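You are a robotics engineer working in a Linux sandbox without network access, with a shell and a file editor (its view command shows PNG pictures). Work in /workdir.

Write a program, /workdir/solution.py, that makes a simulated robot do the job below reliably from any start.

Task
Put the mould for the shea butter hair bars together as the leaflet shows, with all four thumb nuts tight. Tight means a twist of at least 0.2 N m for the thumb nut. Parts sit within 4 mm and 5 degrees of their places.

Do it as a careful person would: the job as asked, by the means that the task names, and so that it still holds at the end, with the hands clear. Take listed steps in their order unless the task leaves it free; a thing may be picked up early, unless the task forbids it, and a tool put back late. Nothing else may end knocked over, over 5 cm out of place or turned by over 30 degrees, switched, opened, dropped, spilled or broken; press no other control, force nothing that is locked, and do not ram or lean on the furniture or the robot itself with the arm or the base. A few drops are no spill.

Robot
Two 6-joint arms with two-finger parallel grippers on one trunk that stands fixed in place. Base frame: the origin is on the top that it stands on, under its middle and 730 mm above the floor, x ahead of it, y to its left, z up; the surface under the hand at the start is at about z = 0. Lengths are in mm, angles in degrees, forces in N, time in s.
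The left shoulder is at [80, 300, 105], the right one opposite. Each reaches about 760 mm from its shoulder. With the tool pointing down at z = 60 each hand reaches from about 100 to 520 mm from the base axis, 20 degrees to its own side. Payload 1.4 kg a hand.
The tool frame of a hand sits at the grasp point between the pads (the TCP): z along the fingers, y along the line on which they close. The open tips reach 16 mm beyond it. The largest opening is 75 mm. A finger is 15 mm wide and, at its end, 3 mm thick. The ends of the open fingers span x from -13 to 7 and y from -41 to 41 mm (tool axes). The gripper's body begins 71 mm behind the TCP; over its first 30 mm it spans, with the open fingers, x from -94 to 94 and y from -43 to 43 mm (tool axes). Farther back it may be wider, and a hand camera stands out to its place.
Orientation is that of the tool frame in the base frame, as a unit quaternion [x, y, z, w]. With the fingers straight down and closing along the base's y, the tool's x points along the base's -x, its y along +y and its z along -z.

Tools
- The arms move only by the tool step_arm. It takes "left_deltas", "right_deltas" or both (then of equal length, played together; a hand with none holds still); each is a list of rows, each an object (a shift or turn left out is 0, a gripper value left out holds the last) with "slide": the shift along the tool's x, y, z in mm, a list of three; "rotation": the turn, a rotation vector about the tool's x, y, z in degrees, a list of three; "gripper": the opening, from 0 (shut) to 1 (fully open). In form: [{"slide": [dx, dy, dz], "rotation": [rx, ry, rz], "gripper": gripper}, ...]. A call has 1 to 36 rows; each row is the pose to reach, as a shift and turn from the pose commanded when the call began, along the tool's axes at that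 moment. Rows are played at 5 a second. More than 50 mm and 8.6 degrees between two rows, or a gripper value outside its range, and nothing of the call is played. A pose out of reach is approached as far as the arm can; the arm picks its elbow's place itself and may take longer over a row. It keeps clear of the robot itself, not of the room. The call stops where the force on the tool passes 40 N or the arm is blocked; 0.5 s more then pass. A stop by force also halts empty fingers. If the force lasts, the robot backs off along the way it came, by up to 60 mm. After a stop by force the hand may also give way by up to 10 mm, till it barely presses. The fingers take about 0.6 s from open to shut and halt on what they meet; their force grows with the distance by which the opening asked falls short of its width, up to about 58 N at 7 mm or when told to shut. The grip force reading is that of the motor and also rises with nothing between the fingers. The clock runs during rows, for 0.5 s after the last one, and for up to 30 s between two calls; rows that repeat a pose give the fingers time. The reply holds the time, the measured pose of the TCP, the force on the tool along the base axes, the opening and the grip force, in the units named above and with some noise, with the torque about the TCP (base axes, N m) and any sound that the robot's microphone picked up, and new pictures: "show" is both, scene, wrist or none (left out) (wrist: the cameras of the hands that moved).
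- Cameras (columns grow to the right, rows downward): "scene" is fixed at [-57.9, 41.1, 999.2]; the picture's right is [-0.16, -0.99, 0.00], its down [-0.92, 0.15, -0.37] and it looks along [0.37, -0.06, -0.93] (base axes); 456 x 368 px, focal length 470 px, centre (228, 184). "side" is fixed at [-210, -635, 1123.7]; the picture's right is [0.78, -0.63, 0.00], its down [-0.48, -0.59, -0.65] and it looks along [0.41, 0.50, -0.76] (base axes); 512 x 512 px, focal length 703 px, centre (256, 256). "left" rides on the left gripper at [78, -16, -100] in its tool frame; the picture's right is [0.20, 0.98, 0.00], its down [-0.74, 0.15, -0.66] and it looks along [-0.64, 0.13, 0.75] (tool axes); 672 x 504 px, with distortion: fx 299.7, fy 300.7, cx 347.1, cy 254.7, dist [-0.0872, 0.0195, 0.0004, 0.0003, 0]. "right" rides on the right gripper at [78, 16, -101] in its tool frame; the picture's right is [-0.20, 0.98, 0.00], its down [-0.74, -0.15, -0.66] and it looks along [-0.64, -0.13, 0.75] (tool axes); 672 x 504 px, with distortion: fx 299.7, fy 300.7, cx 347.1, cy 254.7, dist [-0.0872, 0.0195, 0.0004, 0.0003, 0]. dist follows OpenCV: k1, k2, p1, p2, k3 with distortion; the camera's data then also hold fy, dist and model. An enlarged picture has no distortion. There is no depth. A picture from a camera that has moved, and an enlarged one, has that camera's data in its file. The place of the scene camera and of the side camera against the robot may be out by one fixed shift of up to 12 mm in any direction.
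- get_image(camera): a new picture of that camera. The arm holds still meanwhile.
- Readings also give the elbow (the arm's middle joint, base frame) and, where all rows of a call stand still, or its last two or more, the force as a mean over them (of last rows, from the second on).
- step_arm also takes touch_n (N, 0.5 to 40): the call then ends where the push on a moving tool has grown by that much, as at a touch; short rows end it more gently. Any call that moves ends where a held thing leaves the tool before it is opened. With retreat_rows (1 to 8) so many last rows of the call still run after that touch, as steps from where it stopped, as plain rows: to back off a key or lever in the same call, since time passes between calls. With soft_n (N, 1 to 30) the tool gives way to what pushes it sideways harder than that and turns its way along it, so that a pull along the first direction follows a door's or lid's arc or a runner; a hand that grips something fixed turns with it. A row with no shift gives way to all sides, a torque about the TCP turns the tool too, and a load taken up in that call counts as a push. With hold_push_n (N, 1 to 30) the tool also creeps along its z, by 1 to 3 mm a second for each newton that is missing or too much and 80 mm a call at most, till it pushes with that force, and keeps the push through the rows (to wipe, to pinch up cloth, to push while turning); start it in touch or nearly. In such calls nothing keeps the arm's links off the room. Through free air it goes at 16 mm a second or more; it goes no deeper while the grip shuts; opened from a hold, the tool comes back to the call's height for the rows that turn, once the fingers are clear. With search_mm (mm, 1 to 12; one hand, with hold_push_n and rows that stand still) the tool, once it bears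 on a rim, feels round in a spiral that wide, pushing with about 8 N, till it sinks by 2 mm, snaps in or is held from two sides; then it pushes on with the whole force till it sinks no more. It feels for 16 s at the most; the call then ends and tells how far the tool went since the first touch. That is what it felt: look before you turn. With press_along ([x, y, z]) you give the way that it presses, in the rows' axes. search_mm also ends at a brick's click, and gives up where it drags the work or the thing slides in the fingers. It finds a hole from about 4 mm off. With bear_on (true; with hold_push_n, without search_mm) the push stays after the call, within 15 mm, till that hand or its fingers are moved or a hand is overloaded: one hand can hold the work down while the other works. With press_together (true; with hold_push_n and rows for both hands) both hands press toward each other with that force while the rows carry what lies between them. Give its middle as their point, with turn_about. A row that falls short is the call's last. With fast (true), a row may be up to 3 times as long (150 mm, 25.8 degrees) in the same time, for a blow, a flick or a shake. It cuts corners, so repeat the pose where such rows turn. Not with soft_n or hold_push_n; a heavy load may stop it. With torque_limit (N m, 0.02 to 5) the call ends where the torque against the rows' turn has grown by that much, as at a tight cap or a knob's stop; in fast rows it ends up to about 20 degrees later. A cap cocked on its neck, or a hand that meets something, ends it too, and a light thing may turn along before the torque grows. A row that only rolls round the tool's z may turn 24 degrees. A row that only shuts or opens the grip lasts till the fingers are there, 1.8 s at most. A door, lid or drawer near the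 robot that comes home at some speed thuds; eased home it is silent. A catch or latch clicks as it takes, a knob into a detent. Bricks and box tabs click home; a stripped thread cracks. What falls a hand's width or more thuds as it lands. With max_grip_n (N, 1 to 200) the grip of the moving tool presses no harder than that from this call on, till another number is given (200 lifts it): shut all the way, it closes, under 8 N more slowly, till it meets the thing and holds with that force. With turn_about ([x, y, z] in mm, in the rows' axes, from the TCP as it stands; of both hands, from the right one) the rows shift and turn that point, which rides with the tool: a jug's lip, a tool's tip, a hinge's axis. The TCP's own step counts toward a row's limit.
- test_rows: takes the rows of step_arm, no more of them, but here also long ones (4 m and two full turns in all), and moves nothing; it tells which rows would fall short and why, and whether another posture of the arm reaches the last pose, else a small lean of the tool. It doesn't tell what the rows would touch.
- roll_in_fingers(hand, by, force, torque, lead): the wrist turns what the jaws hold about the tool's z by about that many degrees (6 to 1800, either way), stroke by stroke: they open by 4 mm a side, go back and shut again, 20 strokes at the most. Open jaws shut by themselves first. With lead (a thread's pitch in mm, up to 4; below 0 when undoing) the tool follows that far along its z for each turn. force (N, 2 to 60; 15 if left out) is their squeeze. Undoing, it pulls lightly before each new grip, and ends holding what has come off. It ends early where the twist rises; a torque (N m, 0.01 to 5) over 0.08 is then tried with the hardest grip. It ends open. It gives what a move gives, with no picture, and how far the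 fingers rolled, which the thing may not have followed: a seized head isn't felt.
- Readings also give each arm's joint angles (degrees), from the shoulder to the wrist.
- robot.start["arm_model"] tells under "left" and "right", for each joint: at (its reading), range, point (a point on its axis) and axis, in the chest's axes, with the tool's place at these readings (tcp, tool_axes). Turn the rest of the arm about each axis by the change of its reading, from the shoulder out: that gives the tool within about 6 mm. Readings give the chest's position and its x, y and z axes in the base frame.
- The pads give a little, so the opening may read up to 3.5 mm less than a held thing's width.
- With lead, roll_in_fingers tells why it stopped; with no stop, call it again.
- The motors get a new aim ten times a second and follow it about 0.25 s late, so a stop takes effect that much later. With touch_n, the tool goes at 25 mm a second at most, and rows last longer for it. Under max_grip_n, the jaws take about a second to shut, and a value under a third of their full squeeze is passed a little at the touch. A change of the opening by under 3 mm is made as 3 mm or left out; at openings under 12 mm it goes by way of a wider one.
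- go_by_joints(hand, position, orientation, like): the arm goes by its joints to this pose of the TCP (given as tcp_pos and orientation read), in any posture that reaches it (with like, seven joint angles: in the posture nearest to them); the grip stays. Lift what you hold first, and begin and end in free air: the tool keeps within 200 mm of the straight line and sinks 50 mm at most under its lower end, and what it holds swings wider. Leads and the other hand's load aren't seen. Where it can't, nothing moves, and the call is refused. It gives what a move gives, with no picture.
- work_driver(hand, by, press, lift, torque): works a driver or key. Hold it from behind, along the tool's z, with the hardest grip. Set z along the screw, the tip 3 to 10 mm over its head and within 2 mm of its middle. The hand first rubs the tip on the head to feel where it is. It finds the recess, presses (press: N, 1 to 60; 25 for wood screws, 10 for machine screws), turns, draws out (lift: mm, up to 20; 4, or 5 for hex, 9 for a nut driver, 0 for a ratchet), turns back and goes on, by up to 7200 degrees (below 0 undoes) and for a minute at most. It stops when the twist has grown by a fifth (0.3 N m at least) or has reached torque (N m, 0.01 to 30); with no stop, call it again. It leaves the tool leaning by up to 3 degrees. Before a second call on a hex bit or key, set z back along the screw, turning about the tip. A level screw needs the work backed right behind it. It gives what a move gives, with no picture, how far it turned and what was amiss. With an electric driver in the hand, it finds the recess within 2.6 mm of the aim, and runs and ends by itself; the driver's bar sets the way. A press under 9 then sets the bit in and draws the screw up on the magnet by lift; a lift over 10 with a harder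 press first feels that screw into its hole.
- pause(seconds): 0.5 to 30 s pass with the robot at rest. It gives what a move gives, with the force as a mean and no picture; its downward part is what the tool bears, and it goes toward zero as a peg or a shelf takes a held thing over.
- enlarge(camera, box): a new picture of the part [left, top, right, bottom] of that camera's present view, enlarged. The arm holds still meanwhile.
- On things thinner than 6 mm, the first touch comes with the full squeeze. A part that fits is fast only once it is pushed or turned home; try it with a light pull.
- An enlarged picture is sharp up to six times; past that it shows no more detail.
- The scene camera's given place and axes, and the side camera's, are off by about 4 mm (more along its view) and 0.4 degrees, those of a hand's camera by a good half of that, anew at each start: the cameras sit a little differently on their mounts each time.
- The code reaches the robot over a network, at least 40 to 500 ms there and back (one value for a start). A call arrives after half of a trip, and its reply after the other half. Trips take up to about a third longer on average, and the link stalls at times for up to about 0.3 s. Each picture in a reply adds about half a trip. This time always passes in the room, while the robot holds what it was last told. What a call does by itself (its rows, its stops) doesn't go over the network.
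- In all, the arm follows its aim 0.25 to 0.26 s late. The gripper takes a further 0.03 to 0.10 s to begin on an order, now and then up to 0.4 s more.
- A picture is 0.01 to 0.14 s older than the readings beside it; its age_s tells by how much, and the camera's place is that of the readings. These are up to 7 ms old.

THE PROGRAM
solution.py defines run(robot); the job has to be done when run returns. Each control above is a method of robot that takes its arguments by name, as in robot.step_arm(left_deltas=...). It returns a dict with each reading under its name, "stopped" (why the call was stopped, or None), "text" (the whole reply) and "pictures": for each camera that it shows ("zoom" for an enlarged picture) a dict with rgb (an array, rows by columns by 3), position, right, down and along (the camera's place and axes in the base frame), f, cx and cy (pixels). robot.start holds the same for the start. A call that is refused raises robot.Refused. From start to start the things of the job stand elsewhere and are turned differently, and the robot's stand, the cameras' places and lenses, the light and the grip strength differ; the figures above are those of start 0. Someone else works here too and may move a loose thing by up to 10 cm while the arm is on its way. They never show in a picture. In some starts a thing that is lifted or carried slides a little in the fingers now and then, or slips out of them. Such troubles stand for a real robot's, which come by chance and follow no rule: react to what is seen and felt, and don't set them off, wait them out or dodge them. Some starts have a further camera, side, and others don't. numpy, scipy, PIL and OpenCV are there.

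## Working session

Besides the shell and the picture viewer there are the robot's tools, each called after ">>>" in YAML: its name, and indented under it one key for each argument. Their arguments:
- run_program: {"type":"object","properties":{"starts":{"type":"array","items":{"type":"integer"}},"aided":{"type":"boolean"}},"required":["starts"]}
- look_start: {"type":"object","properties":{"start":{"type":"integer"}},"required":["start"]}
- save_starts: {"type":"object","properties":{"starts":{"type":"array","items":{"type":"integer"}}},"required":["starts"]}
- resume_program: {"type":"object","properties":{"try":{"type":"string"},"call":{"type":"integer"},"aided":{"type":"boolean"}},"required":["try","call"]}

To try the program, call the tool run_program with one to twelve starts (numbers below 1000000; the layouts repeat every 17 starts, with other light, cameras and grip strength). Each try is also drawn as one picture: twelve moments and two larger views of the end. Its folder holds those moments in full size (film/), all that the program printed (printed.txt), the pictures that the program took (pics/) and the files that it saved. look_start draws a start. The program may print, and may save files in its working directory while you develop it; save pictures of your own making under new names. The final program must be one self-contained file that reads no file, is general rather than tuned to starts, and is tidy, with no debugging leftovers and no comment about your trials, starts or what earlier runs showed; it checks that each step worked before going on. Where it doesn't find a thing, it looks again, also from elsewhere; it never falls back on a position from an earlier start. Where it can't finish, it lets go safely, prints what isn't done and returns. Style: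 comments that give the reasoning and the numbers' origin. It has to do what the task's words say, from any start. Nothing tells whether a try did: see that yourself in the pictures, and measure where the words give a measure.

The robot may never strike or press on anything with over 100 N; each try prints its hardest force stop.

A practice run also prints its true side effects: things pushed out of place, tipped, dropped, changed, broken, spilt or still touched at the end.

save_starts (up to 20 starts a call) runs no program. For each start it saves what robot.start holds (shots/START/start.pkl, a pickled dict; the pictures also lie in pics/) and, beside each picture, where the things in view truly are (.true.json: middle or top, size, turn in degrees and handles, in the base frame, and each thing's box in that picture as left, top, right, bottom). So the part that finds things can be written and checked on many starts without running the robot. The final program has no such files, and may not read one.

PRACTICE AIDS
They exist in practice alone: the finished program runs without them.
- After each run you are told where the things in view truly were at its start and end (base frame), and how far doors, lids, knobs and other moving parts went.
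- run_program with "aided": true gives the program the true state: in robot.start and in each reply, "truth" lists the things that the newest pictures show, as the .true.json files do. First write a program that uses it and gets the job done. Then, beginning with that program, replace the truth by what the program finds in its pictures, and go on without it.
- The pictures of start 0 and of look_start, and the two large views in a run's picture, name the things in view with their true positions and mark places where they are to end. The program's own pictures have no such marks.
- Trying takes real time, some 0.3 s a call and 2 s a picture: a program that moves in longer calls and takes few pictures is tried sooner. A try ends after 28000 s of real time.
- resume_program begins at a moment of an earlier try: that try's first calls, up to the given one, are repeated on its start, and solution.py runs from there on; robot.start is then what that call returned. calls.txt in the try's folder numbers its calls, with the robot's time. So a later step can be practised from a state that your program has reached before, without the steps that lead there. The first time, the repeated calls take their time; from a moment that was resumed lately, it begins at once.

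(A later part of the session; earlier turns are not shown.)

```bash
cd /workdir; ls -d runs/01[2-9]*; cut -c1-170 runs/012_start0/log.txt | head -120
```

```text
runs/012_start0
runs/012_start1
runs/012_start6
   4   18.2 CHECKPOINT wall
  10   24.8   view find le145/94/79 bl81/96/100 ba206/88/100 cr36/94/100 cr36/95/100 cr36/98/100 en38/98/100 en38/97/99 lo47/99/100 wa119/95/98 wa118/98/99 ba80/100/100 b
  10   24.8 plan wall left cost 1.3 spot 0 margin 6 grasp [ 3.3 -0.  42. ] [-0.2  0.  -1. ]
  14   52.3   view left ba81/74/100 wa111/95/87 wa55/96/100 ba72/98/98 ba52/94/99 nu24/88/100 nu51/94/100 nu35/100/99
  16   56.3   view left ba31/69/100 wa109/98/99 wa69/100/100 ba71/98/97 ba26/100/100 nu68/99/100 nu53/100/100 nu34/96/99
  16   56.3 near [-2.2 -1.  -1. ] [-0.2 -0.9 -0.7]
  18   60.4   view left ba9/51/100 wa98/96/98 wa78/100/99 ba62/98/97 nu82/97/100 nu43/98/100 nu30/96/99
  18   60.4 at grasp [-0.5  1.  -0.7] [0.5 0.  0.3]
  23   73.2 in hand 0.4 mm 0.2 deg, match 0.97
  23   73.2   view left ba82/91/98 wa52/97/99
  23   73.2 line up [ 2.8 -2.8 -0. ] [-4.  -1.8 -0.3] height 23.0 worst 4.54 leeway 14.8
  25   76.6 in hand 0.0 mm 0.1 deg, match 0.99
  25   76.6   view left ba82/96/98 wa52/98/99
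  25   76.6 line up [-1.3 -2.8 -0. ] [-0.5 -0.  -0.3] height 2.6 worst 3.65 leeway 14.5
  27   80.4 in hand 0.0 mm 0.0 deg, match 0.99
  27   80.4   view left ba75/93/92 wa52/98/99
  27   80.4 line up [-0.8 -0.6 -0. ] [ 0.  -0.2 -0.2] height 2.2 worst 1.46 leeway 14.4
  29   83.1 in hand 0.0 mm 0.0 deg, match 1.00
  29   83.1   view left ba76/90/99 wa52/99/99
  29   83.1 line up [-1.2 -0.5 -0. ] [-0.2  0.1 -0.1] height 6.6 worst 1.49 leeway 14.6
  31   86.8 in hand 0.0 mm 0.0 deg, match 1.00
  31   86.8   view left ba74/94/98 wa52/99/99
  31   86.8 line up [-0.8  0.2 -0. ] [-0.1 -0.1 -0. ] height 6.5 worst 0.93 leeway 14.6
  33   90.5 in hand 0.0 mm 0.0 deg, match 1.00
  33   90.5   view left ba74/89/98 wa52/99/99
  33   90.5 line up [-0.2 -0.8 -0. ] [-0.1 -0.3 -0. ] height 6.2 worst 0.83 leeway 14.3
  35   94.3 in hand 0.0 mm 0.0 deg, match 1.00
  35   94.3   view left ba74/95/91 wa52/99/99
  35   94.3 line up [ 0.2  0.2 -0. ] [ 0.2 -0.3  0.1] height 6.4 worst 0.40 leeway 14.2
  37   97.6 in hand 0.0 mm 0.1 deg, match 0.97
  37   97.6   view left ba102/96/97 wa52/97/99
  37   97.6 dipped -6.2 [ 0.5  0.3 57.8]
  39  103.8 in hand 0.0 mm 0.0 deg, match 1.00
  39  103.8   view left ba46/94/94 wa52/99/100
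  39  103.8 lowered [1.  0.1 0.6] 0.6
  42  109.0   view left ba69/89/87 wa62/99/99
  42  109.0 placed [ 0.2  0.1 -0.5] [-0.3  0.3 -0.1] match 1.00
  42  109.0 CHECKPOINT wall
  42  109.0 plan wall left cost 3.2 spot 0 margin 6 grasp [-5.9  0.  42.4] [ 0.3  0.  -0.9]
  45  118.9   view left wa55/90/99 nu47/96/100 nu41/100/100 nu52/100/99
  47  122.7   view left wa83/95/100 nu51/99/59 nu44/99/94 nu63/99/86
  47  122.7 near [-3.  -0.2  0.8] [-0.3 -0.1 -0. ]
  49  126.7   view left wa130/94/99 nu54/100/16 nu45/99/97 nu62/100/29
  49  126.7 at grasp [-0.8 -0.5 -0.5] [ 0.   0.4 -0.4]
  54  142.4 in hand 2.2 mm 0.5 deg, match 0.86
  54  142.4   view left ba33/100/91 wa88/85/99 wa103/97/100 nu54/100/16 nu62/100/29
  54  142.4 line up [-1.1  2.  -0. ] [-2.3 -2.1  0.2] height 25.1 worst 2.62 leeway 15.3
  56  146.0 in hand 0.1 mm 0.1 deg, match 0.84
  56  146.0   view left ba28/100/91 wa88/84/100 wa120/97/100 nu54/100/16 nu62/100/29
  56  146.0 line up [ 2.5 -1.8 -0. ] [-0.4 -0.1  0.2] height 3.1 worst 3.38 leeway 15.4
  58  149.8 in hand 0.0 mm 0.0 deg, match 0.85
  58  149.8   view left ba28/100/92 wa86/84/100 wa118/98/99 nu54/100/16 nu62/100/29
  58  149.8 line up [-0.3 -1.1 -0. ] [-0.4  0.5 -0.1] height 3.3 worst 1.46 leeway 15.4
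  60  153.6 in hand 0.0 mm 0.0 deg, match 0.82
  60  153.6   view left ba28/99/92 wa74/82/99 wa122/96/99 nu54/100/16 nu62/100/29
  60  153.6 line up [ 0.1 -1.1 -0. ] [-0.3  0.4 -0.1] height 2.6 worst 1.25 leeway 15.4
  62  157.3 in hand 0.1 mm 0.0 deg, match 0.83
  62  157.3   view left ba28/98/92 wa74/82/100 wa123/98/98 nu54/100/16 nu62/100/29
  62  157.3 line up [ 0.6 -0.2 -0. ] [-0.1  0.2 -0.1] height 2.7 worst 0.78 leeway 15.4
  64  161.1 in hand 0.1 mm 0.0 deg, match 0.82
  64  161.1   view left ba28/100/92 wa74/82/99 wa122/99/100 nu54/100/16 nu62/100/29
  64  161.1 line up [ 0.1 -0.6 -0. ] [-0.3  0.4 -0.2] height 2.9 worst 0.97 leeway 15.5
  66  164.9 in hand 0.0 mm 0.0 deg, match 0.83
  66  164.9   view left ba28/98/92 wa74/83/99 wa120/98/100 nu54/100/16 nu62/100/29
  66  164.9 line up [-0.3 -1.5 -0. ] [-0.5  0.5 -0.2] height 2.9 worst 1.81 leeway 15.5
  68  168.7 in hand 0.1 mm 0.1 deg, match 0.84
  68  168.7   view left ba28/100/92 wa74/83/99 wa122/98/99 nu54/100/16 nu62/100/29
  68  168.7 line up [ 0.   0.2 -0. ] [-0.2  0.5 -0.2] height 2.9 worst 0.49 leeway 15.5
  70  171.8 in hand 0.2 mm 0.3 deg, match 0.87
  70  171.8   view left ba28/100/92 wa73/87/99 wa126/96/98 nu54/100/16 nu62/100/29
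  70  171.8 dipped -1.4 [-0.2  0.2 65.2]
  72  174.9 in hand 0.1 mm 0.0 deg, match 0.87
  72  174.9   view left ba29/100/91 wa73/87/100 wa117/97/99 nu54/100/16 nu62/100/29
  72  174.9 line up [-0.2  0.  -0. ] [-0.1  0.5 -0.2] height 4.9 worst 0.67 leeway 15.4
  74  178.1 in hand 0.2 mm 0.2 deg, match 0.86
  74  178.1   view left ba28/94/92 wa73/86/99 wa126/97/100 nu54/100/16 nu62/100/29
  74  178.1 dipped -1.5 [-0.   0.2 65.1]
  76  181.0 in hand 0.1 mm 0.0 deg, match 0.88
  76  181.0   view left ba29/100/91 wa73/87/98 wa117/96/100 nu54/100/16 nu62/100/29
  76  181.0 line up [ 1.   0.1 -0. ] [-0.   0.5 -0.2] height 4.9 worst 1.44 leeway 15.1
  78  184.8 in hand 0.0 mm 0.0 deg, match 0.87
  78  184.8   view left ba30/100/91 wa73/86/99 wa117/98/100 nu54/100/16 nu62/100/29
  78  184.8 line up [ 0.2 -0.5 -0. ] [-0.1  0.6 -0.1] height 4.8 worst 0.79 leeway 15.3
  80  188.7 in hand 0.1 mm 0.0 deg, match 0.87
  80  188.7   view left ba30/94/92 wa73/86/100 wa117/96/100 nu54/100/16 nu62/100/29
  80  188.7 line up [-0.5  0.1 -0. ] [-0.   0.7  0.1] height 4.9 worst 0.65 leeway 15.2
  82  191.8 in hand 0.2 mm 0.2 deg, match 0.85
  82  191.8   view left ba28/100/92 wa73/85/99 wa126/99/100 nu54/100/16 nu62/100/29
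  82  191.8 dipped -2.1 [ 0.2  1.6 64.6]
  84  194.8 in hand 0.0 mm 0.0 deg, match 0.88
  84  194.8   view left ba30/94/92 wa73/87/98 wa118/97/100 nu54/100/16 nu62/100/29
  84  194.8 line up [-2.9  0.2 -0. ] [0.1 0.8 0. ] height 3.7 worst 3.02 leeway 15.4
  86  198.7 in hand 0.1 mm 0.1 deg, match 0.87
  86  198.7   view left ba28/100/90 wa73/86/100 wa119/98/100 nu54/100/16 nu62/100/29
  86  198.7 line up [ 0.1 -0.6 -0. ] [ 0.   0.1 -0.2] height 3.5 worst 0.88 leeway 15.3
  88  202.4 in hand 0.0 mm 0.0 deg, match 0.88
  88  202.4   view left ba28/100/91 wa73/88/100 wa120/98/99 nu54/100/16 nu62/100/29
  88  202.4 line up [ 0.8 -1.9 -0. ] [-0.2 -0.1 -0.1] height 3.5 worst 2.19 leeway 15.3
  90  206.2 in hand 0.1 mm 0.1 deg, match 0.88
  90  206.2   view left ba28/100/91 wa73/87/99 wa120/98/100 nu54/100/16 nu62/100/29
  90  206.2 line up [-0.4 -0.  -0. ] [ 0.1  0.2 -0. ] height 3.7 worst 0.42 leeway 15.3
  92  209.4 in hand 0.1 mm 0.1 deg, match 0.88
  92  209.4   view left ba28/100/91 wa73/88/99 wa127/98/100 nu54/100/16 nu62/100/29
  92  209.4 dipped -2.3 [-0.3 -0.7 64.6]
  94  212.4 in hand 0.1 mm 0.1 deg, match 0.88
  94  212.4   view left ba28/100/92 wa73/88/99 wa117/96/99 nu54/100/16 nu62/100/29
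  94  212.4 line up [ 0.6 -1.6 -0. ] [ 0.2  0.2 -0. ] height 4.5 worst 1.82 leeway 15.0
  96  216.2 in hand 0.1 mm 0.0 deg, match 0.90
  96  216.2   view left ba28/100/91 wa72/89/100 wa117/97/100 nu54/100/16 nu62/100/29
  96  216.2 line up [ 0.4 -1.3 -0. ] [0.3 0.2 0.1] height 4.6 worst 1.61 leeway 14.9
  98  220.0 in hand 0.1 mm 0.0 deg, match 0.86
  98  220.0   view left ba28/100/92 wa73/87/99 wa116/96/97 nu54/100/16 nu62/100/29
  98  220.0 line up [-0.3 -0.5 -0. ] [ 0.4  0.3 -0.1] height 4.7 worst 0.68 leeway 15.0
 100  223.3 in hand 0.0 mm 0.0 deg, match 0.89
 100  223.3   view left ba29/100/91 wa73/89/99 wa126/96/99 nu54/100/16 nu62/100/29
 100  223.3 dipped -3.3 [ 0.8  0.4 63.5]
 102  229.9 in hand 0.1 mm 0.1 deg, match 0.89
 102  229.9   view left ba47/92/86 wa71/88/99 wa168/98/99 nu54/100/16 nu62/100/29
 102  229.9 lowered [ 1.1  0.2 -1.2] -0.8
 105  235.3   view left ba44/92/90 wa75/94/99 wa153/99/99 nu54/100/16 nu62/100/29
```

```bash
cd /workdir && ls && wc -l src/*.py && cat build.sh && cat dev_head.py && cat r_full.py
```

```text
__pycache__
an1.py
an2.py
build.sh
bundle.py
chk.py
crop.py
dev_draw.py
dev_hand.py
dev_head.py
dev_search0.py
devlib.py
exp1.py
exp2.py
exp3.py
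exp4.py
exp_base.py
m1.py
m2.py
mont.py
old
pics
plot.py
r_exp5.py
r_full.py
r_survey.py
runs
shots
show.py
solution.py
src
start0
t1.py
t10.py
t11.py
t12.py
t13.py
t14.py
t2.py
t3.py
t4.py
t5.py
t6.py
t7.py
t8.py
t9.py
v
  159 src/a_geom.py
  180 src/b_shapes.py
  159 src/c_sight.py
  292 src/d_world.py
  282 src/e_arm.py
  138 src/f_find.py
  146 src/g_plan.py
  119 src/h_survey.py
  296 src/i_job.py
 1771 total
#!/bin/bash
# usage: build.sh file...   (dev build)
cd /workdir; cat src/a_*.py dev_head.py src/[b-z]_*.py "$@" > solution.py; python3 -m py_compile solution.py && echo built $(wc -l < solution.py)
import pickle, os, time, sys, traceback, io
LOG=[]; DEV={'calls':0,'t':0,'f':None,'on':False,'replies':[]}
np.set_printoptions(precision=1,suppress=True,linewidth=200)
class Rec:
    def __init__(s,robot): s.robot=robot; s.start=robot.start; s.Refused=robot.Refused
    def __getattr__(s,name):
        f=getattr(s.robot,name)
        def call(**k):
            r=f(**k); DEV['calls']+=1; DEV['t']=r.get('time_s',DEV['t'])
            DEV['replies'].append((name,k,{a:b for a,b in r.items() if a!='pictures'}))
            if r.get('stopped') or 'sound' in r['text'] or 'heard' in r['text'] or name not in('step_arm','get_image','enlarge','go_by_joints'): TRACE('say',name+' -> '+' | '.join(l for l in r['text'].split('\n') if not l.startswith(('left_','right_','chest','time_s'))))
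            return r
        return call
class Pk(pickle.Pickler):
    def persistent_id(s,o):
        if isinstance(o,Rec): return ('robot',)
        if isinstance(o,Shape): return ('shape',[k for k,v in SHAPES.items() if v is o][0])
        if isinstance(o,type) and globals().get(o.__name__) is o and o.__module__==Rec.__module__: return ('class',o.__name__)
def dump(o,name):
    with open(name,'wb') as f: Pk(f).dump(o)
def undump(name,robot=None):
    class U(pickle.Unpickler):
        def persistent_load(s,p): return robot if p[0]=='robot' else SHAPES[p[1]] if p[0]=='shape' else globals()[p[1]]
    return U(open(name,'rb')).load()
def TRACE(tag,*a):
    if not DEV['on']:
        LOG.append((tag,)+a); return
    if DEV['f'] is None: DEV['f']=open('log.txt','w')
    if tag=='say': print('%4d %6.1f'%(DEV['calls'],DEV['t']),*a,file=DEV['f'],flush=True)
    elif tag=='view':
        b,v,name=a; im=v.rgb.copy(); m=getattr(v,'marks',None)
        if name in('find','refind'):
            th=b.world.present(); keep=[(t.count,t.match,t.fill) for t in th]; judge(b.world,v,th); m=v.marks
            for t,k in zip(th,keep): t.count,t.match,t.fill=k
        if m is not None:
            for u,f in zip(m.pixels[m.on_edge],m.found[m.on_edge]): cv2.circle(im,(int(u[0]*16),int(u[1]*16)),12,(0,255,0) if f>.5 else (255,0,0),-1,cv2.LINE_AA,4)
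        cv2.imwrite('o%04d.jpg'%DEV['calls'],im[...,::-1],[cv2.IMWRITE_JPEG_QUALITY,88])
        TRACE('say','  view',name,' '.join('%s%d/%d/%d'%(t.kind[:2],t.count,100*t.match,100*t.fill) for t in b.world.present() if t.count and (m is None or t in m.things or not t.agrees())))
    elif tag=='checkpoint':
        ov=a[0].overview; 
        if ov is not None: ov.kept={}; ov.marks=None; sm=ov.smooth; ov.smooth=None
        dump(a[0],'ck%04d.pkl'%DEV['calls']); TRACE('say','CHECKPOINT',a[1])
        if ov is not None: ov.smooth=sm
    elif tag in('move','follow'):
        s=a[0]; LOG.append((tag,s.name,DEV['calls'],s.reading.copy(),s.aim.copy(),s.q.copy(),s.reply[s.name+'_contact_force'],s.reply[s.name+'_moment'])+a[1:])
def restore_job(name,robot=None):
    j=undump(name,robot)
    if j.overview is not None: j.overview.smooth=cv2.GaussianBlur(j.overview.rgb.astype(np.float32),(0,0),0.7)
    return j
def save(): pickle.dump((LOG,DEV['replies']),open('log.pkl','wb'))
def dev_run(robot,body):
    DEV['on']=True
    try: body(Rec(robot))
    except SystemExit: print('exit')
    except Exception: print(traceback.format_exc()[-600:]); TRACE('say',traceback.format_exc())
    finally: save(); print('calls',DEV['calls'],'time',DEV['t'],'cpu %.0f'%time.process_time())
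def run(robot):
    def body(robot):
        j=Job(robot); j.park(); j.assemble()
    dev_run(robot,body)
```

```bash
cd /workdir && cat src/a_geom.py src/b_shapes.py
```

```text
import itertools
import math
import numpy as np
import cv2
from scipy.linalg import block_diag
from scipy.spatial import ConvexHull
from scipy.spatial.transform import Rotation

# ----------------------------------------------------------------------------------------------
# Poses are 4 x 4 matrices; lengths are in mm and angles in degrees unless a name says radians.
# ----------------------------------------------------------------------------------------------
UP = np.array([0.0, 0.0, 1.0])


class Trouble(Exception):
    """A step did not work; the message says what was seen or felt."""


def unit(v):
    v = np.asarray(v, float)
    return v / np.linalg.norm(v)


def wrap(angle, period=360.0):
    return (angle + period / 2) % period - period / 2


def rodrigues(rotvec_rad):
    return cv2.Rodrigues(np.asarray(rotvec_rad, float).reshape(3, 1))[0]


def pose(position=(0, 0, 0), turn=(0, 0, 0)):
    """The pose with this position and this rotation vector."""
    T = np.eye(4)
    T[:3, :3] = rodrigues(np.radians(turn))
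    T[:3, 3] = position
    return T


def flat_pose(x, y, z, yaw):
    return pose((x, y, z), (0, 0, yaw))


inverse = np.linalg.inv


def apply(T, points):
    """The points moved by one pose, or by each of a stack of poses."""
    shift = T[:3, 3] if T.ndim == 2 else T[..., None, :3, 3]
    return np.asarray(points, float) @ np.swapaxes(T[..., :3, :3], -1, -2) + shift


def turn_of(T):
    """The rotation vector of a pose or of a rotation matrix."""
    return Rotation.from_matrix(T[..., :3, :3]).as_rotvec(degrees=True)


def yaw_of(T):
    return math.degrees(math.atan2(T[1, 0], T[0, 0]))


def tilt_of(T):
    return math.degrees(math.acos(min(1.0, max(-1.0, T[2, 2]))))


def shifted(T, by):
    out = T.copy()
    out[..., :3, 3] += by
    return out


def blend(A, B, share):
    """The pose that lies this share of the way from A to B."""
    out = A @ pose(turn=share * turn_of(inverse(A) @ B))
    out[:3, 3] = (1 - share) * A[:3, 3] + share * B[:3, 3]
    return out


def gap(A, B):
    """Distance and angle between two poses."""
    return np.linalg.norm(A[:3, 3] - B[:3, 3]), np.linalg.norm(turn_of(inverse(A) @ B))


def ramp(value, off, on):
    """0 at off and beyond, 1 at on and beyond."""
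    return np.clip((value - off) / (on - off), 0, 1)


def cross(a, b):
    """np.cross without its overhead."""
    return np.stack([a[..., 1] * b[..., 2] - a[..., 2] * b[..., 1],
                     a[..., 2] * b[..., 0] - a[..., 0] * b[..., 2],
                     a[..., 0] * b[..., 1] - a[..., 1] * b[..., 0]], -1)


def skew(v):
    return np.array([[0, -v[2], v[1]], [v[2], 0, -v[0]], [-v[1], v[0], 0]])


class Kinematics:
    """One arm as robot.start["arm_model"] describes it: a turning base, three joints that bend in its
    upright plane, one that swings the hand sideways and one that rolls it. Takes stacks of postures too."""
    REAL = [0, 1, 3, 4, 5, 6]                     # the third reading belongs to no joint
    SQUARE = np.array([0, 0, 90, 0, 90, 0.0])     # the upper arm upright, the hand level and straight ahead

    def __init__(self, model, chest):
        self.zero = np.array(model["at"])[self.REAL]
        self.low, self.high = np.array(model["range"])[self.REAL].T
        self.points = np.array(model["point"])[self.REAL] + chest
        self.axes = np.array([unit(model["axis"][i]) for i in self.REAL])
        self.skews = np.array([skew(a) for a in self.axes])
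        self.tool = pose(np.array(model["tcp"]) + chest, turn_of(np.array(model["tool_axes"]).T))
        self.base = self.points[0, :2]
        tool, points, axes = self.chain(self.SQUARE)
        self.signs = np.round(axes[range(6), [2, 1, 1, 1, 2, 0]])
        wrist = np.array([points[4, 0], self.base[1], points[5, 2]])    # where the last two axes cross
        self.wrist, self.level = apply(inverse(tool), wrist), tool[:3, :3]
        in_plane = [complex(p[0] - self.base[0], p[2]) for p in (*points[1:4], wrist)]
        self.shoulder, (self.upper, self.fore, self.palm) = in_plane[0], np.diff(in_plane)

    def chain(self, q):
        """The tool's pose, a point on each joint's axis, and those axes."""
        a = np.radians(q - self.zero)[..., None, None]
        turns = np.eye(3) + np.sin(a) * self.skews + (1 - np.cos(a)) * (self.skews @ self.skews)
        links = np.zeros(turns.shape[:-2] + (4, 4))
        links[..., :3, :3], links[..., 3, 3] = turns, 1
        links[..., :3, 3] = self.points - (turns @ self.points[..., None])[..., 0]
        for i in range(1, 6):
            links[..., i, :, :] = links[..., i - 1, :, :] @ links[..., i, :, :]
        turns = links[..., :3, :3]
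        return (links[..., 5, :, :] @ self.tool, (turns @ self.points[..., None])[..., 0] + links[..., :3, 3],
                (turns @ self.axes[..., None])[..., 0])

    def forward(self, q):
        return self.chain(q)[0]

    def jacobian(self, q, point):
        """How a point that rides with the tool shifts (mm) and turns (degrees) per degree of each joint."""
        _, points, axes = self.chain(q)
        return np.vstack([math.radians(1) * cross(axes, point - points).T, axes.T])

    def solve(self, T):
        """The elbow-up posture for a tool pose, whatever the joints' ranges; NaN where it is out of reach."""
        wrist = T[..., :3, :3] @ self.wrist + T[..., :3, 3]
        out = wrist[..., 0] - self.base[0] + 1j * (wrist[..., 1] - self.base[1])
        R = T[..., :3, :3] @ self.level.T
        flat = (R[..., 0, :] + 1j * R[..., 1, :]) * np.exp(-1j * np.angle(out))[..., None]
        # With the base's turn taken out, R is a pitch about y, a swing about z and a roll about x.
        pitch = np.arctan2(-R[..., 2, 0], flat.real[..., 0])
        swing = np.arcsin(np.clip(flat.imag[..., 0], -1, 1))
        roll = np.arctan2(-flat.imag[..., 2], flat.imag[..., 1])
        span = abs(out) + 1j * wrist[..., 2] - self.palm * np.exp(-1j * pitch) - self.shoulder
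        a, b = abs(self.upper), abs(self.fore)
        cosine = (abs(span) ** 2 - a * a - b * b) / (2 * a * b)
        bend = np.arccos(np.where(abs(cosine) <= 1, cosine, np.nan))
        shoulder = np.angle(self.upper / span) - np.arctan2(b * np.sin(bend), a + b * np.cos(bend))
        elbow = bend - np.angle(self.upper / self.fore)
        turns = np.stack([np.angle(out), shoulder, elbow, pitch - shoulder - elbow, swing, roll], -1)
        return self.SQUARE + self.signs * np.degrees(turns)


# ----------------------------------------------------------------------------------------------
# The shapes of the things. Each has its origin in the middle of its underside, x along its length.
# The sizes are measured on close pictures of the parts.
# ----------------------------------------------------------------------------------------------
PLATE = (233.8, 141.6, 13.0)
STUD_X, STUD_Y, STUD_TOP, STUD_RADIUS = 97.35, 55.25, 80.0, 2.8
THREAD_FOOT = 68.0                # the studs are bright and threaded from here up
HOLE_RADIUS = 3.55
WALL, END, LONG, CROSS = (222.0, 19.85, 45.0), (96.0, 8.0, 45.0), (166.0, 3.05, 44.0), (96.0, 3.05, 60.0)
CELL, END_X = 40.85, 84.3         # from the middle of the mould to the outer cross dividers and to the end walls
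BAR, NUT, BLOCK = (134.0, 27.8, 14.0), (26.2, 26.2, 15.2), (212.0, 184.2, 15.8)
HUB = 5.5                         # a nut's knurled disc stands this high on its narrower hub
LEAFLET, LEAFLET_SLOPE = (420.0, 297.0, 3.0), 62.0    # an A3 board on an easel
# The block has a slot every 36 mm, whose floor is 5 mm above the table.
RACK = [(kind, flat_pose(36 * i - 90, 0, 5, -90)) for i, kind in enumerate(["cross"] * 3 + ["end"] * 2 + ["long"])]


def box_planes(low, high):
    """A box as the planes [normal, offset] that bound it: inside, normal . p <= offset."""
    return np.c_[np.vstack([np.eye(3), -np.eye(3)]), np.r_[high, -np.array(low, float)]]


def post_planes(x, y, radius, foot, top):
    a = np.radians(np.arange(0, 360, 36.0))
    sides = np.c_[np.cos(a), np.sin(a), 0 * a, radius + x * np.cos(a) + y * np.sin(a)]
    return np.vstack([sides, [0, 0, 1, top], [0, 0, -1, -foot]])


def hull_planes(corners):
    return np.unique(np.round(ConvexHull(corners).equations, 6), axis=0) * [1, 1, 1, -1]


def stacked(solids):
    """Convex solids in one array; those with fewer planes repeat their first."""
    most = max(len(s) for s in solids)
    return np.array([np.vstack([s] + [s[:1]] * (most - len(s))) for s in solids])


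def rectangle(length, width):
    return [(-length / 2, -width / 2), (length / 2, -width / 2), (length / 2, width / 2), (-length / 2, width / 2)]


def prism_edges(outline, axis, low, high):
    """Edges as start, end and the normals of the two faces that meet there. The outline runs
    anticlockwise, in (x, y) for the axis z and in (x, z) for the axis y."""
    u, v, w = np.eye(3)[[0, 1, 2] if axis == "z" else [0, 2, 1]]
    corners = [a * u + b * v for a, b in outline]
    sides = list(zip(corners, corners[1:] + corners[:1]))
    ways = [unit(b - a) for a, b in sides]
    normals = [(d @ v) * u - (d @ u) * v for d in ways]
    edges = []
    for i, (a, b) in enumerate(sides):
        edges += [(a + low * w, b + low * w, normals[i], -w), (a + high * w, b + high * w, normals[i], w)]
        if ways[i - 1] @ normals[i] > 0.5:    # a hollow corner shows no edge
            edges.append((a + low * w, a + high * w, normals[i - 1], normals[i]))
    return edges


class Shape:
    """What a camera can see of a thing, what the thing hides, and the room that it takes."""

    def __init__(self, colour, size):
        self.colour, self.size = colour, np.array(size)
        self.middle = self.size * UP / 2
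        self.edges = []
        self.rims = []       # level circles: x, y, z, radius, and 1 for a post's top, 0 for its foot, -1 for a hole
        self.posts = []      # upright cylinders: x, y, radius, foot, top
        self.spots = []      # points on the faces, with their normals
        self.notches = []    # the middles of the grooves' mouths
        self.solids = []
        self.room = [(self.middle, self.size / 2)]    # boxes as middle and half size

    def box(self, low, high):
        """Adds a solid box with spots on its faces."""
        self.solids.append(box_planes(low, high))
        spacing = max(8.0, self.size[1] / 10)
        grid = [np.linspace(a, b, 2 * max(1, int((b - a) / spacing)) + 1)[1::2] for a, b in zip(low, high)]
        for axis in range(3):
            for side, at in ((-1, low[axis]), (1, high[axis])):
                face = [[at] if i == axis else grid[i] for i in range(3)]
                self.spots += [(p, side * np.eye(3)[axis]) for p in itertools.product(*face)]

    def finish(self):
        self.edges = np.array(self.edges, float).reshape(-1, 4, 3)
        self.spots = np.array(self.spots, float)
        self.solids = stacked(self.solids)
        self.bounds = box_planes(np.min([m - h for m, h in self.room], 0), np.max([m + h for m, h in self.room], 0))
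        return self


def slab(colour, size, hole_x=None):
    shape = Shape(colour, size)
    shape.edges = prism_edges(rectangle(*size[:2]), "z", 0, size[2])
    shape.box(shape.middle - shape.size / 2, shape.middle + shape.size / 2)
    shape.rims = [(x, 0, size[2], HOLE_RADIUS, -1) for x in (-hole_x, hole_x)] if hole_x else []
    return shape


def grooved_wall(colour, size, grooves, hole_x=None):
    """A wall with upright grooves (middle, width) in its face at -y; they are 4.6 deep and flare by 1.3 at the top."""
    length, thick, high = size
    front, floor = -thick / 2, 4.6 - thick / 2

    def outline(flare):
        corners = rectangle(length, thick)
        notches = [(x + side * (width / 2 + flare), y) for x, width in grooves
                   for side, y in ((-1, front), (-1, floor), (1, floor), (1, front))]
        return prism_edges(corners[:1] + notches + corners[1:], "z", 0, high)

    shape = Shape(colour, size)
    shape.edges = [wide if wide[3][2] > 0 else narrow for narrow, wide in zip(outline(0), outline(1.3))]
    shape.box((-length / 2, floor, 0), (length / 2, thick / 2, high))
    ends = [-length / 2] + [x + side * width / 2 for x, width in grooves for side in (-1, 1)] + [length / 2]
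    for a, b in zip(ends[::2], ends[1::2]):
        shape.box((a, front, 0), (b, floor, high))
    shape.rims = [(x, 0, high, HOLE_RADIUS, -1) for x in (-hole_x, hole_x)] if hole_x else []
    shape.notches = [(x, front + 2, high) for x, _ in grooves]
    return shape


def sheet(colour, size, right_half, boxes):
    """An upright sheet from the right half of its outline in (x, z), filled by boxes (x0, x1, z0, z1)."""
    shape, half = Shape(colour, size), size[1] / 2
    shape.edges = prism_edges(right_half + [(-x, z) for x, z in right_half[::-1]], "y", -half, half)
    for x0, x1, z0, z1 in boxes:
        shape.box((x0, -half, z0), (x1, half, z1))
    return shape


def base_shape():
    shape = slab("grey", PLATE)
    for x, y in itertools.product((-STUD_X, STUD_X), (-STUD_Y, STUD_Y)):
        shape.posts.append((x, y, STUD_RADIUS, PLATE[2], STUD_TOP - 1))
        shape.rims += [(x, y, STUD_TOP - 1.4, STUD_RADIUS, 1)]    # below the tip's chamfer
        shape.rims += [(x, y, z, STUD_RADIUS, 0) for z in (THREAD_FOOT, PLATE[2])]
        shape.solids.append(post_planes(x, y, STUD_RADIUS, PLATE[2], STUD_TOP))
        shape.room.append((np.array([x, y, STUD_TOP / 2]), np.array([STUD_RADIUS, STUD_RADIUS, STUD_TOP / 2])))
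    return shape


def long_shape():
    """Three slots, 4 wide and chamfered by 2, reach from the top down to a height of 21."""
    end, _, high = LONG
    slot = [(4, high), (2, high - 2), (2, 21), (-2, 21), (-2, high - 2), (-4, high)]
    ribs = [(-end / 2, -CELL - 2), (2 - CELL, -2), (2, CELL - 2), (CELL + 2, end / 2)]
    return sheet("grey", LONG, [(end / 2, 0), (end / 2, high)] + [(CELL + x, z) for x, z in slot] + slot[:3],
                 [(-end / 2, end / 2, 0, 21)] + [(a, b, 21, high) for a, b in ribs])


def cross_shape():
    """One slot reaches from below up to 22.5; a tab, 32 wide, stands on the shoulders, which are 44 high."""
    end, top = CROSS[0] / 2, CROSS[2]
    shape = sheet("gold", CROSS, [(2, 22.5), (2, 2), (4, 0), (end, 0), (end, 44), (16, 44), (16, top - 4), (12, top)],
                  [(-end, -2, 0, 22.5), (2, end, 0, 22.5), (-end, end, 22.5, 44), (-16, 16, 44, top - 2)])
    shape.room = [(22 * UP, np.array([end, 1.5, 22])), (top / 2 * UP, np.array([16, 1.5, top / 2]))]
    return shape


def nut_shape():
    shape, radius, high = Shape("gold", NUT), NUT[0] / 2, NUT[2]
    shape.posts, shape.solids = [(0, 0, radius, HUB, high)], [post_planes(0, 0, radius - 0.3, HUB, high)]
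    shape.rims = [(0, 0, high, radius, 1), (0, 0, HUB, radius, 0), (0, 0, high, 3.0, -1)]
    for a in np.radians(np.arange(0, 360, 20)):
        out = np.array([math.cos(a), math.sin(a), 0])
        shape.spots += [(r * out + high * UP, UP) for r in (6.5, 10.5)] + [(radius * out + (high + HUB) / 2 * UP, out)]
    return shape


SHAPES = {kind: shape.finish() for kind, shape in {
    "base": base_shape(),
    "wall": grooved_wall("wood", WALL, [(-END_X, 9.2), (-CELL, 4), (0, 4), (CELL, 4), (END_X, 9.2)], STUD_X),
    "end": grooved_wall("brown", END, [(0, 4)]),
    "long": long_shape(),
    "cross": cross_shape(),
    "bar": slab("teal", BAR, STUD_Y),
    "nut": nut_shape(),
    "block": slab("warm", BLOCK),
    "leaflet": slab("bright", LEAFLET)}.items()}
```

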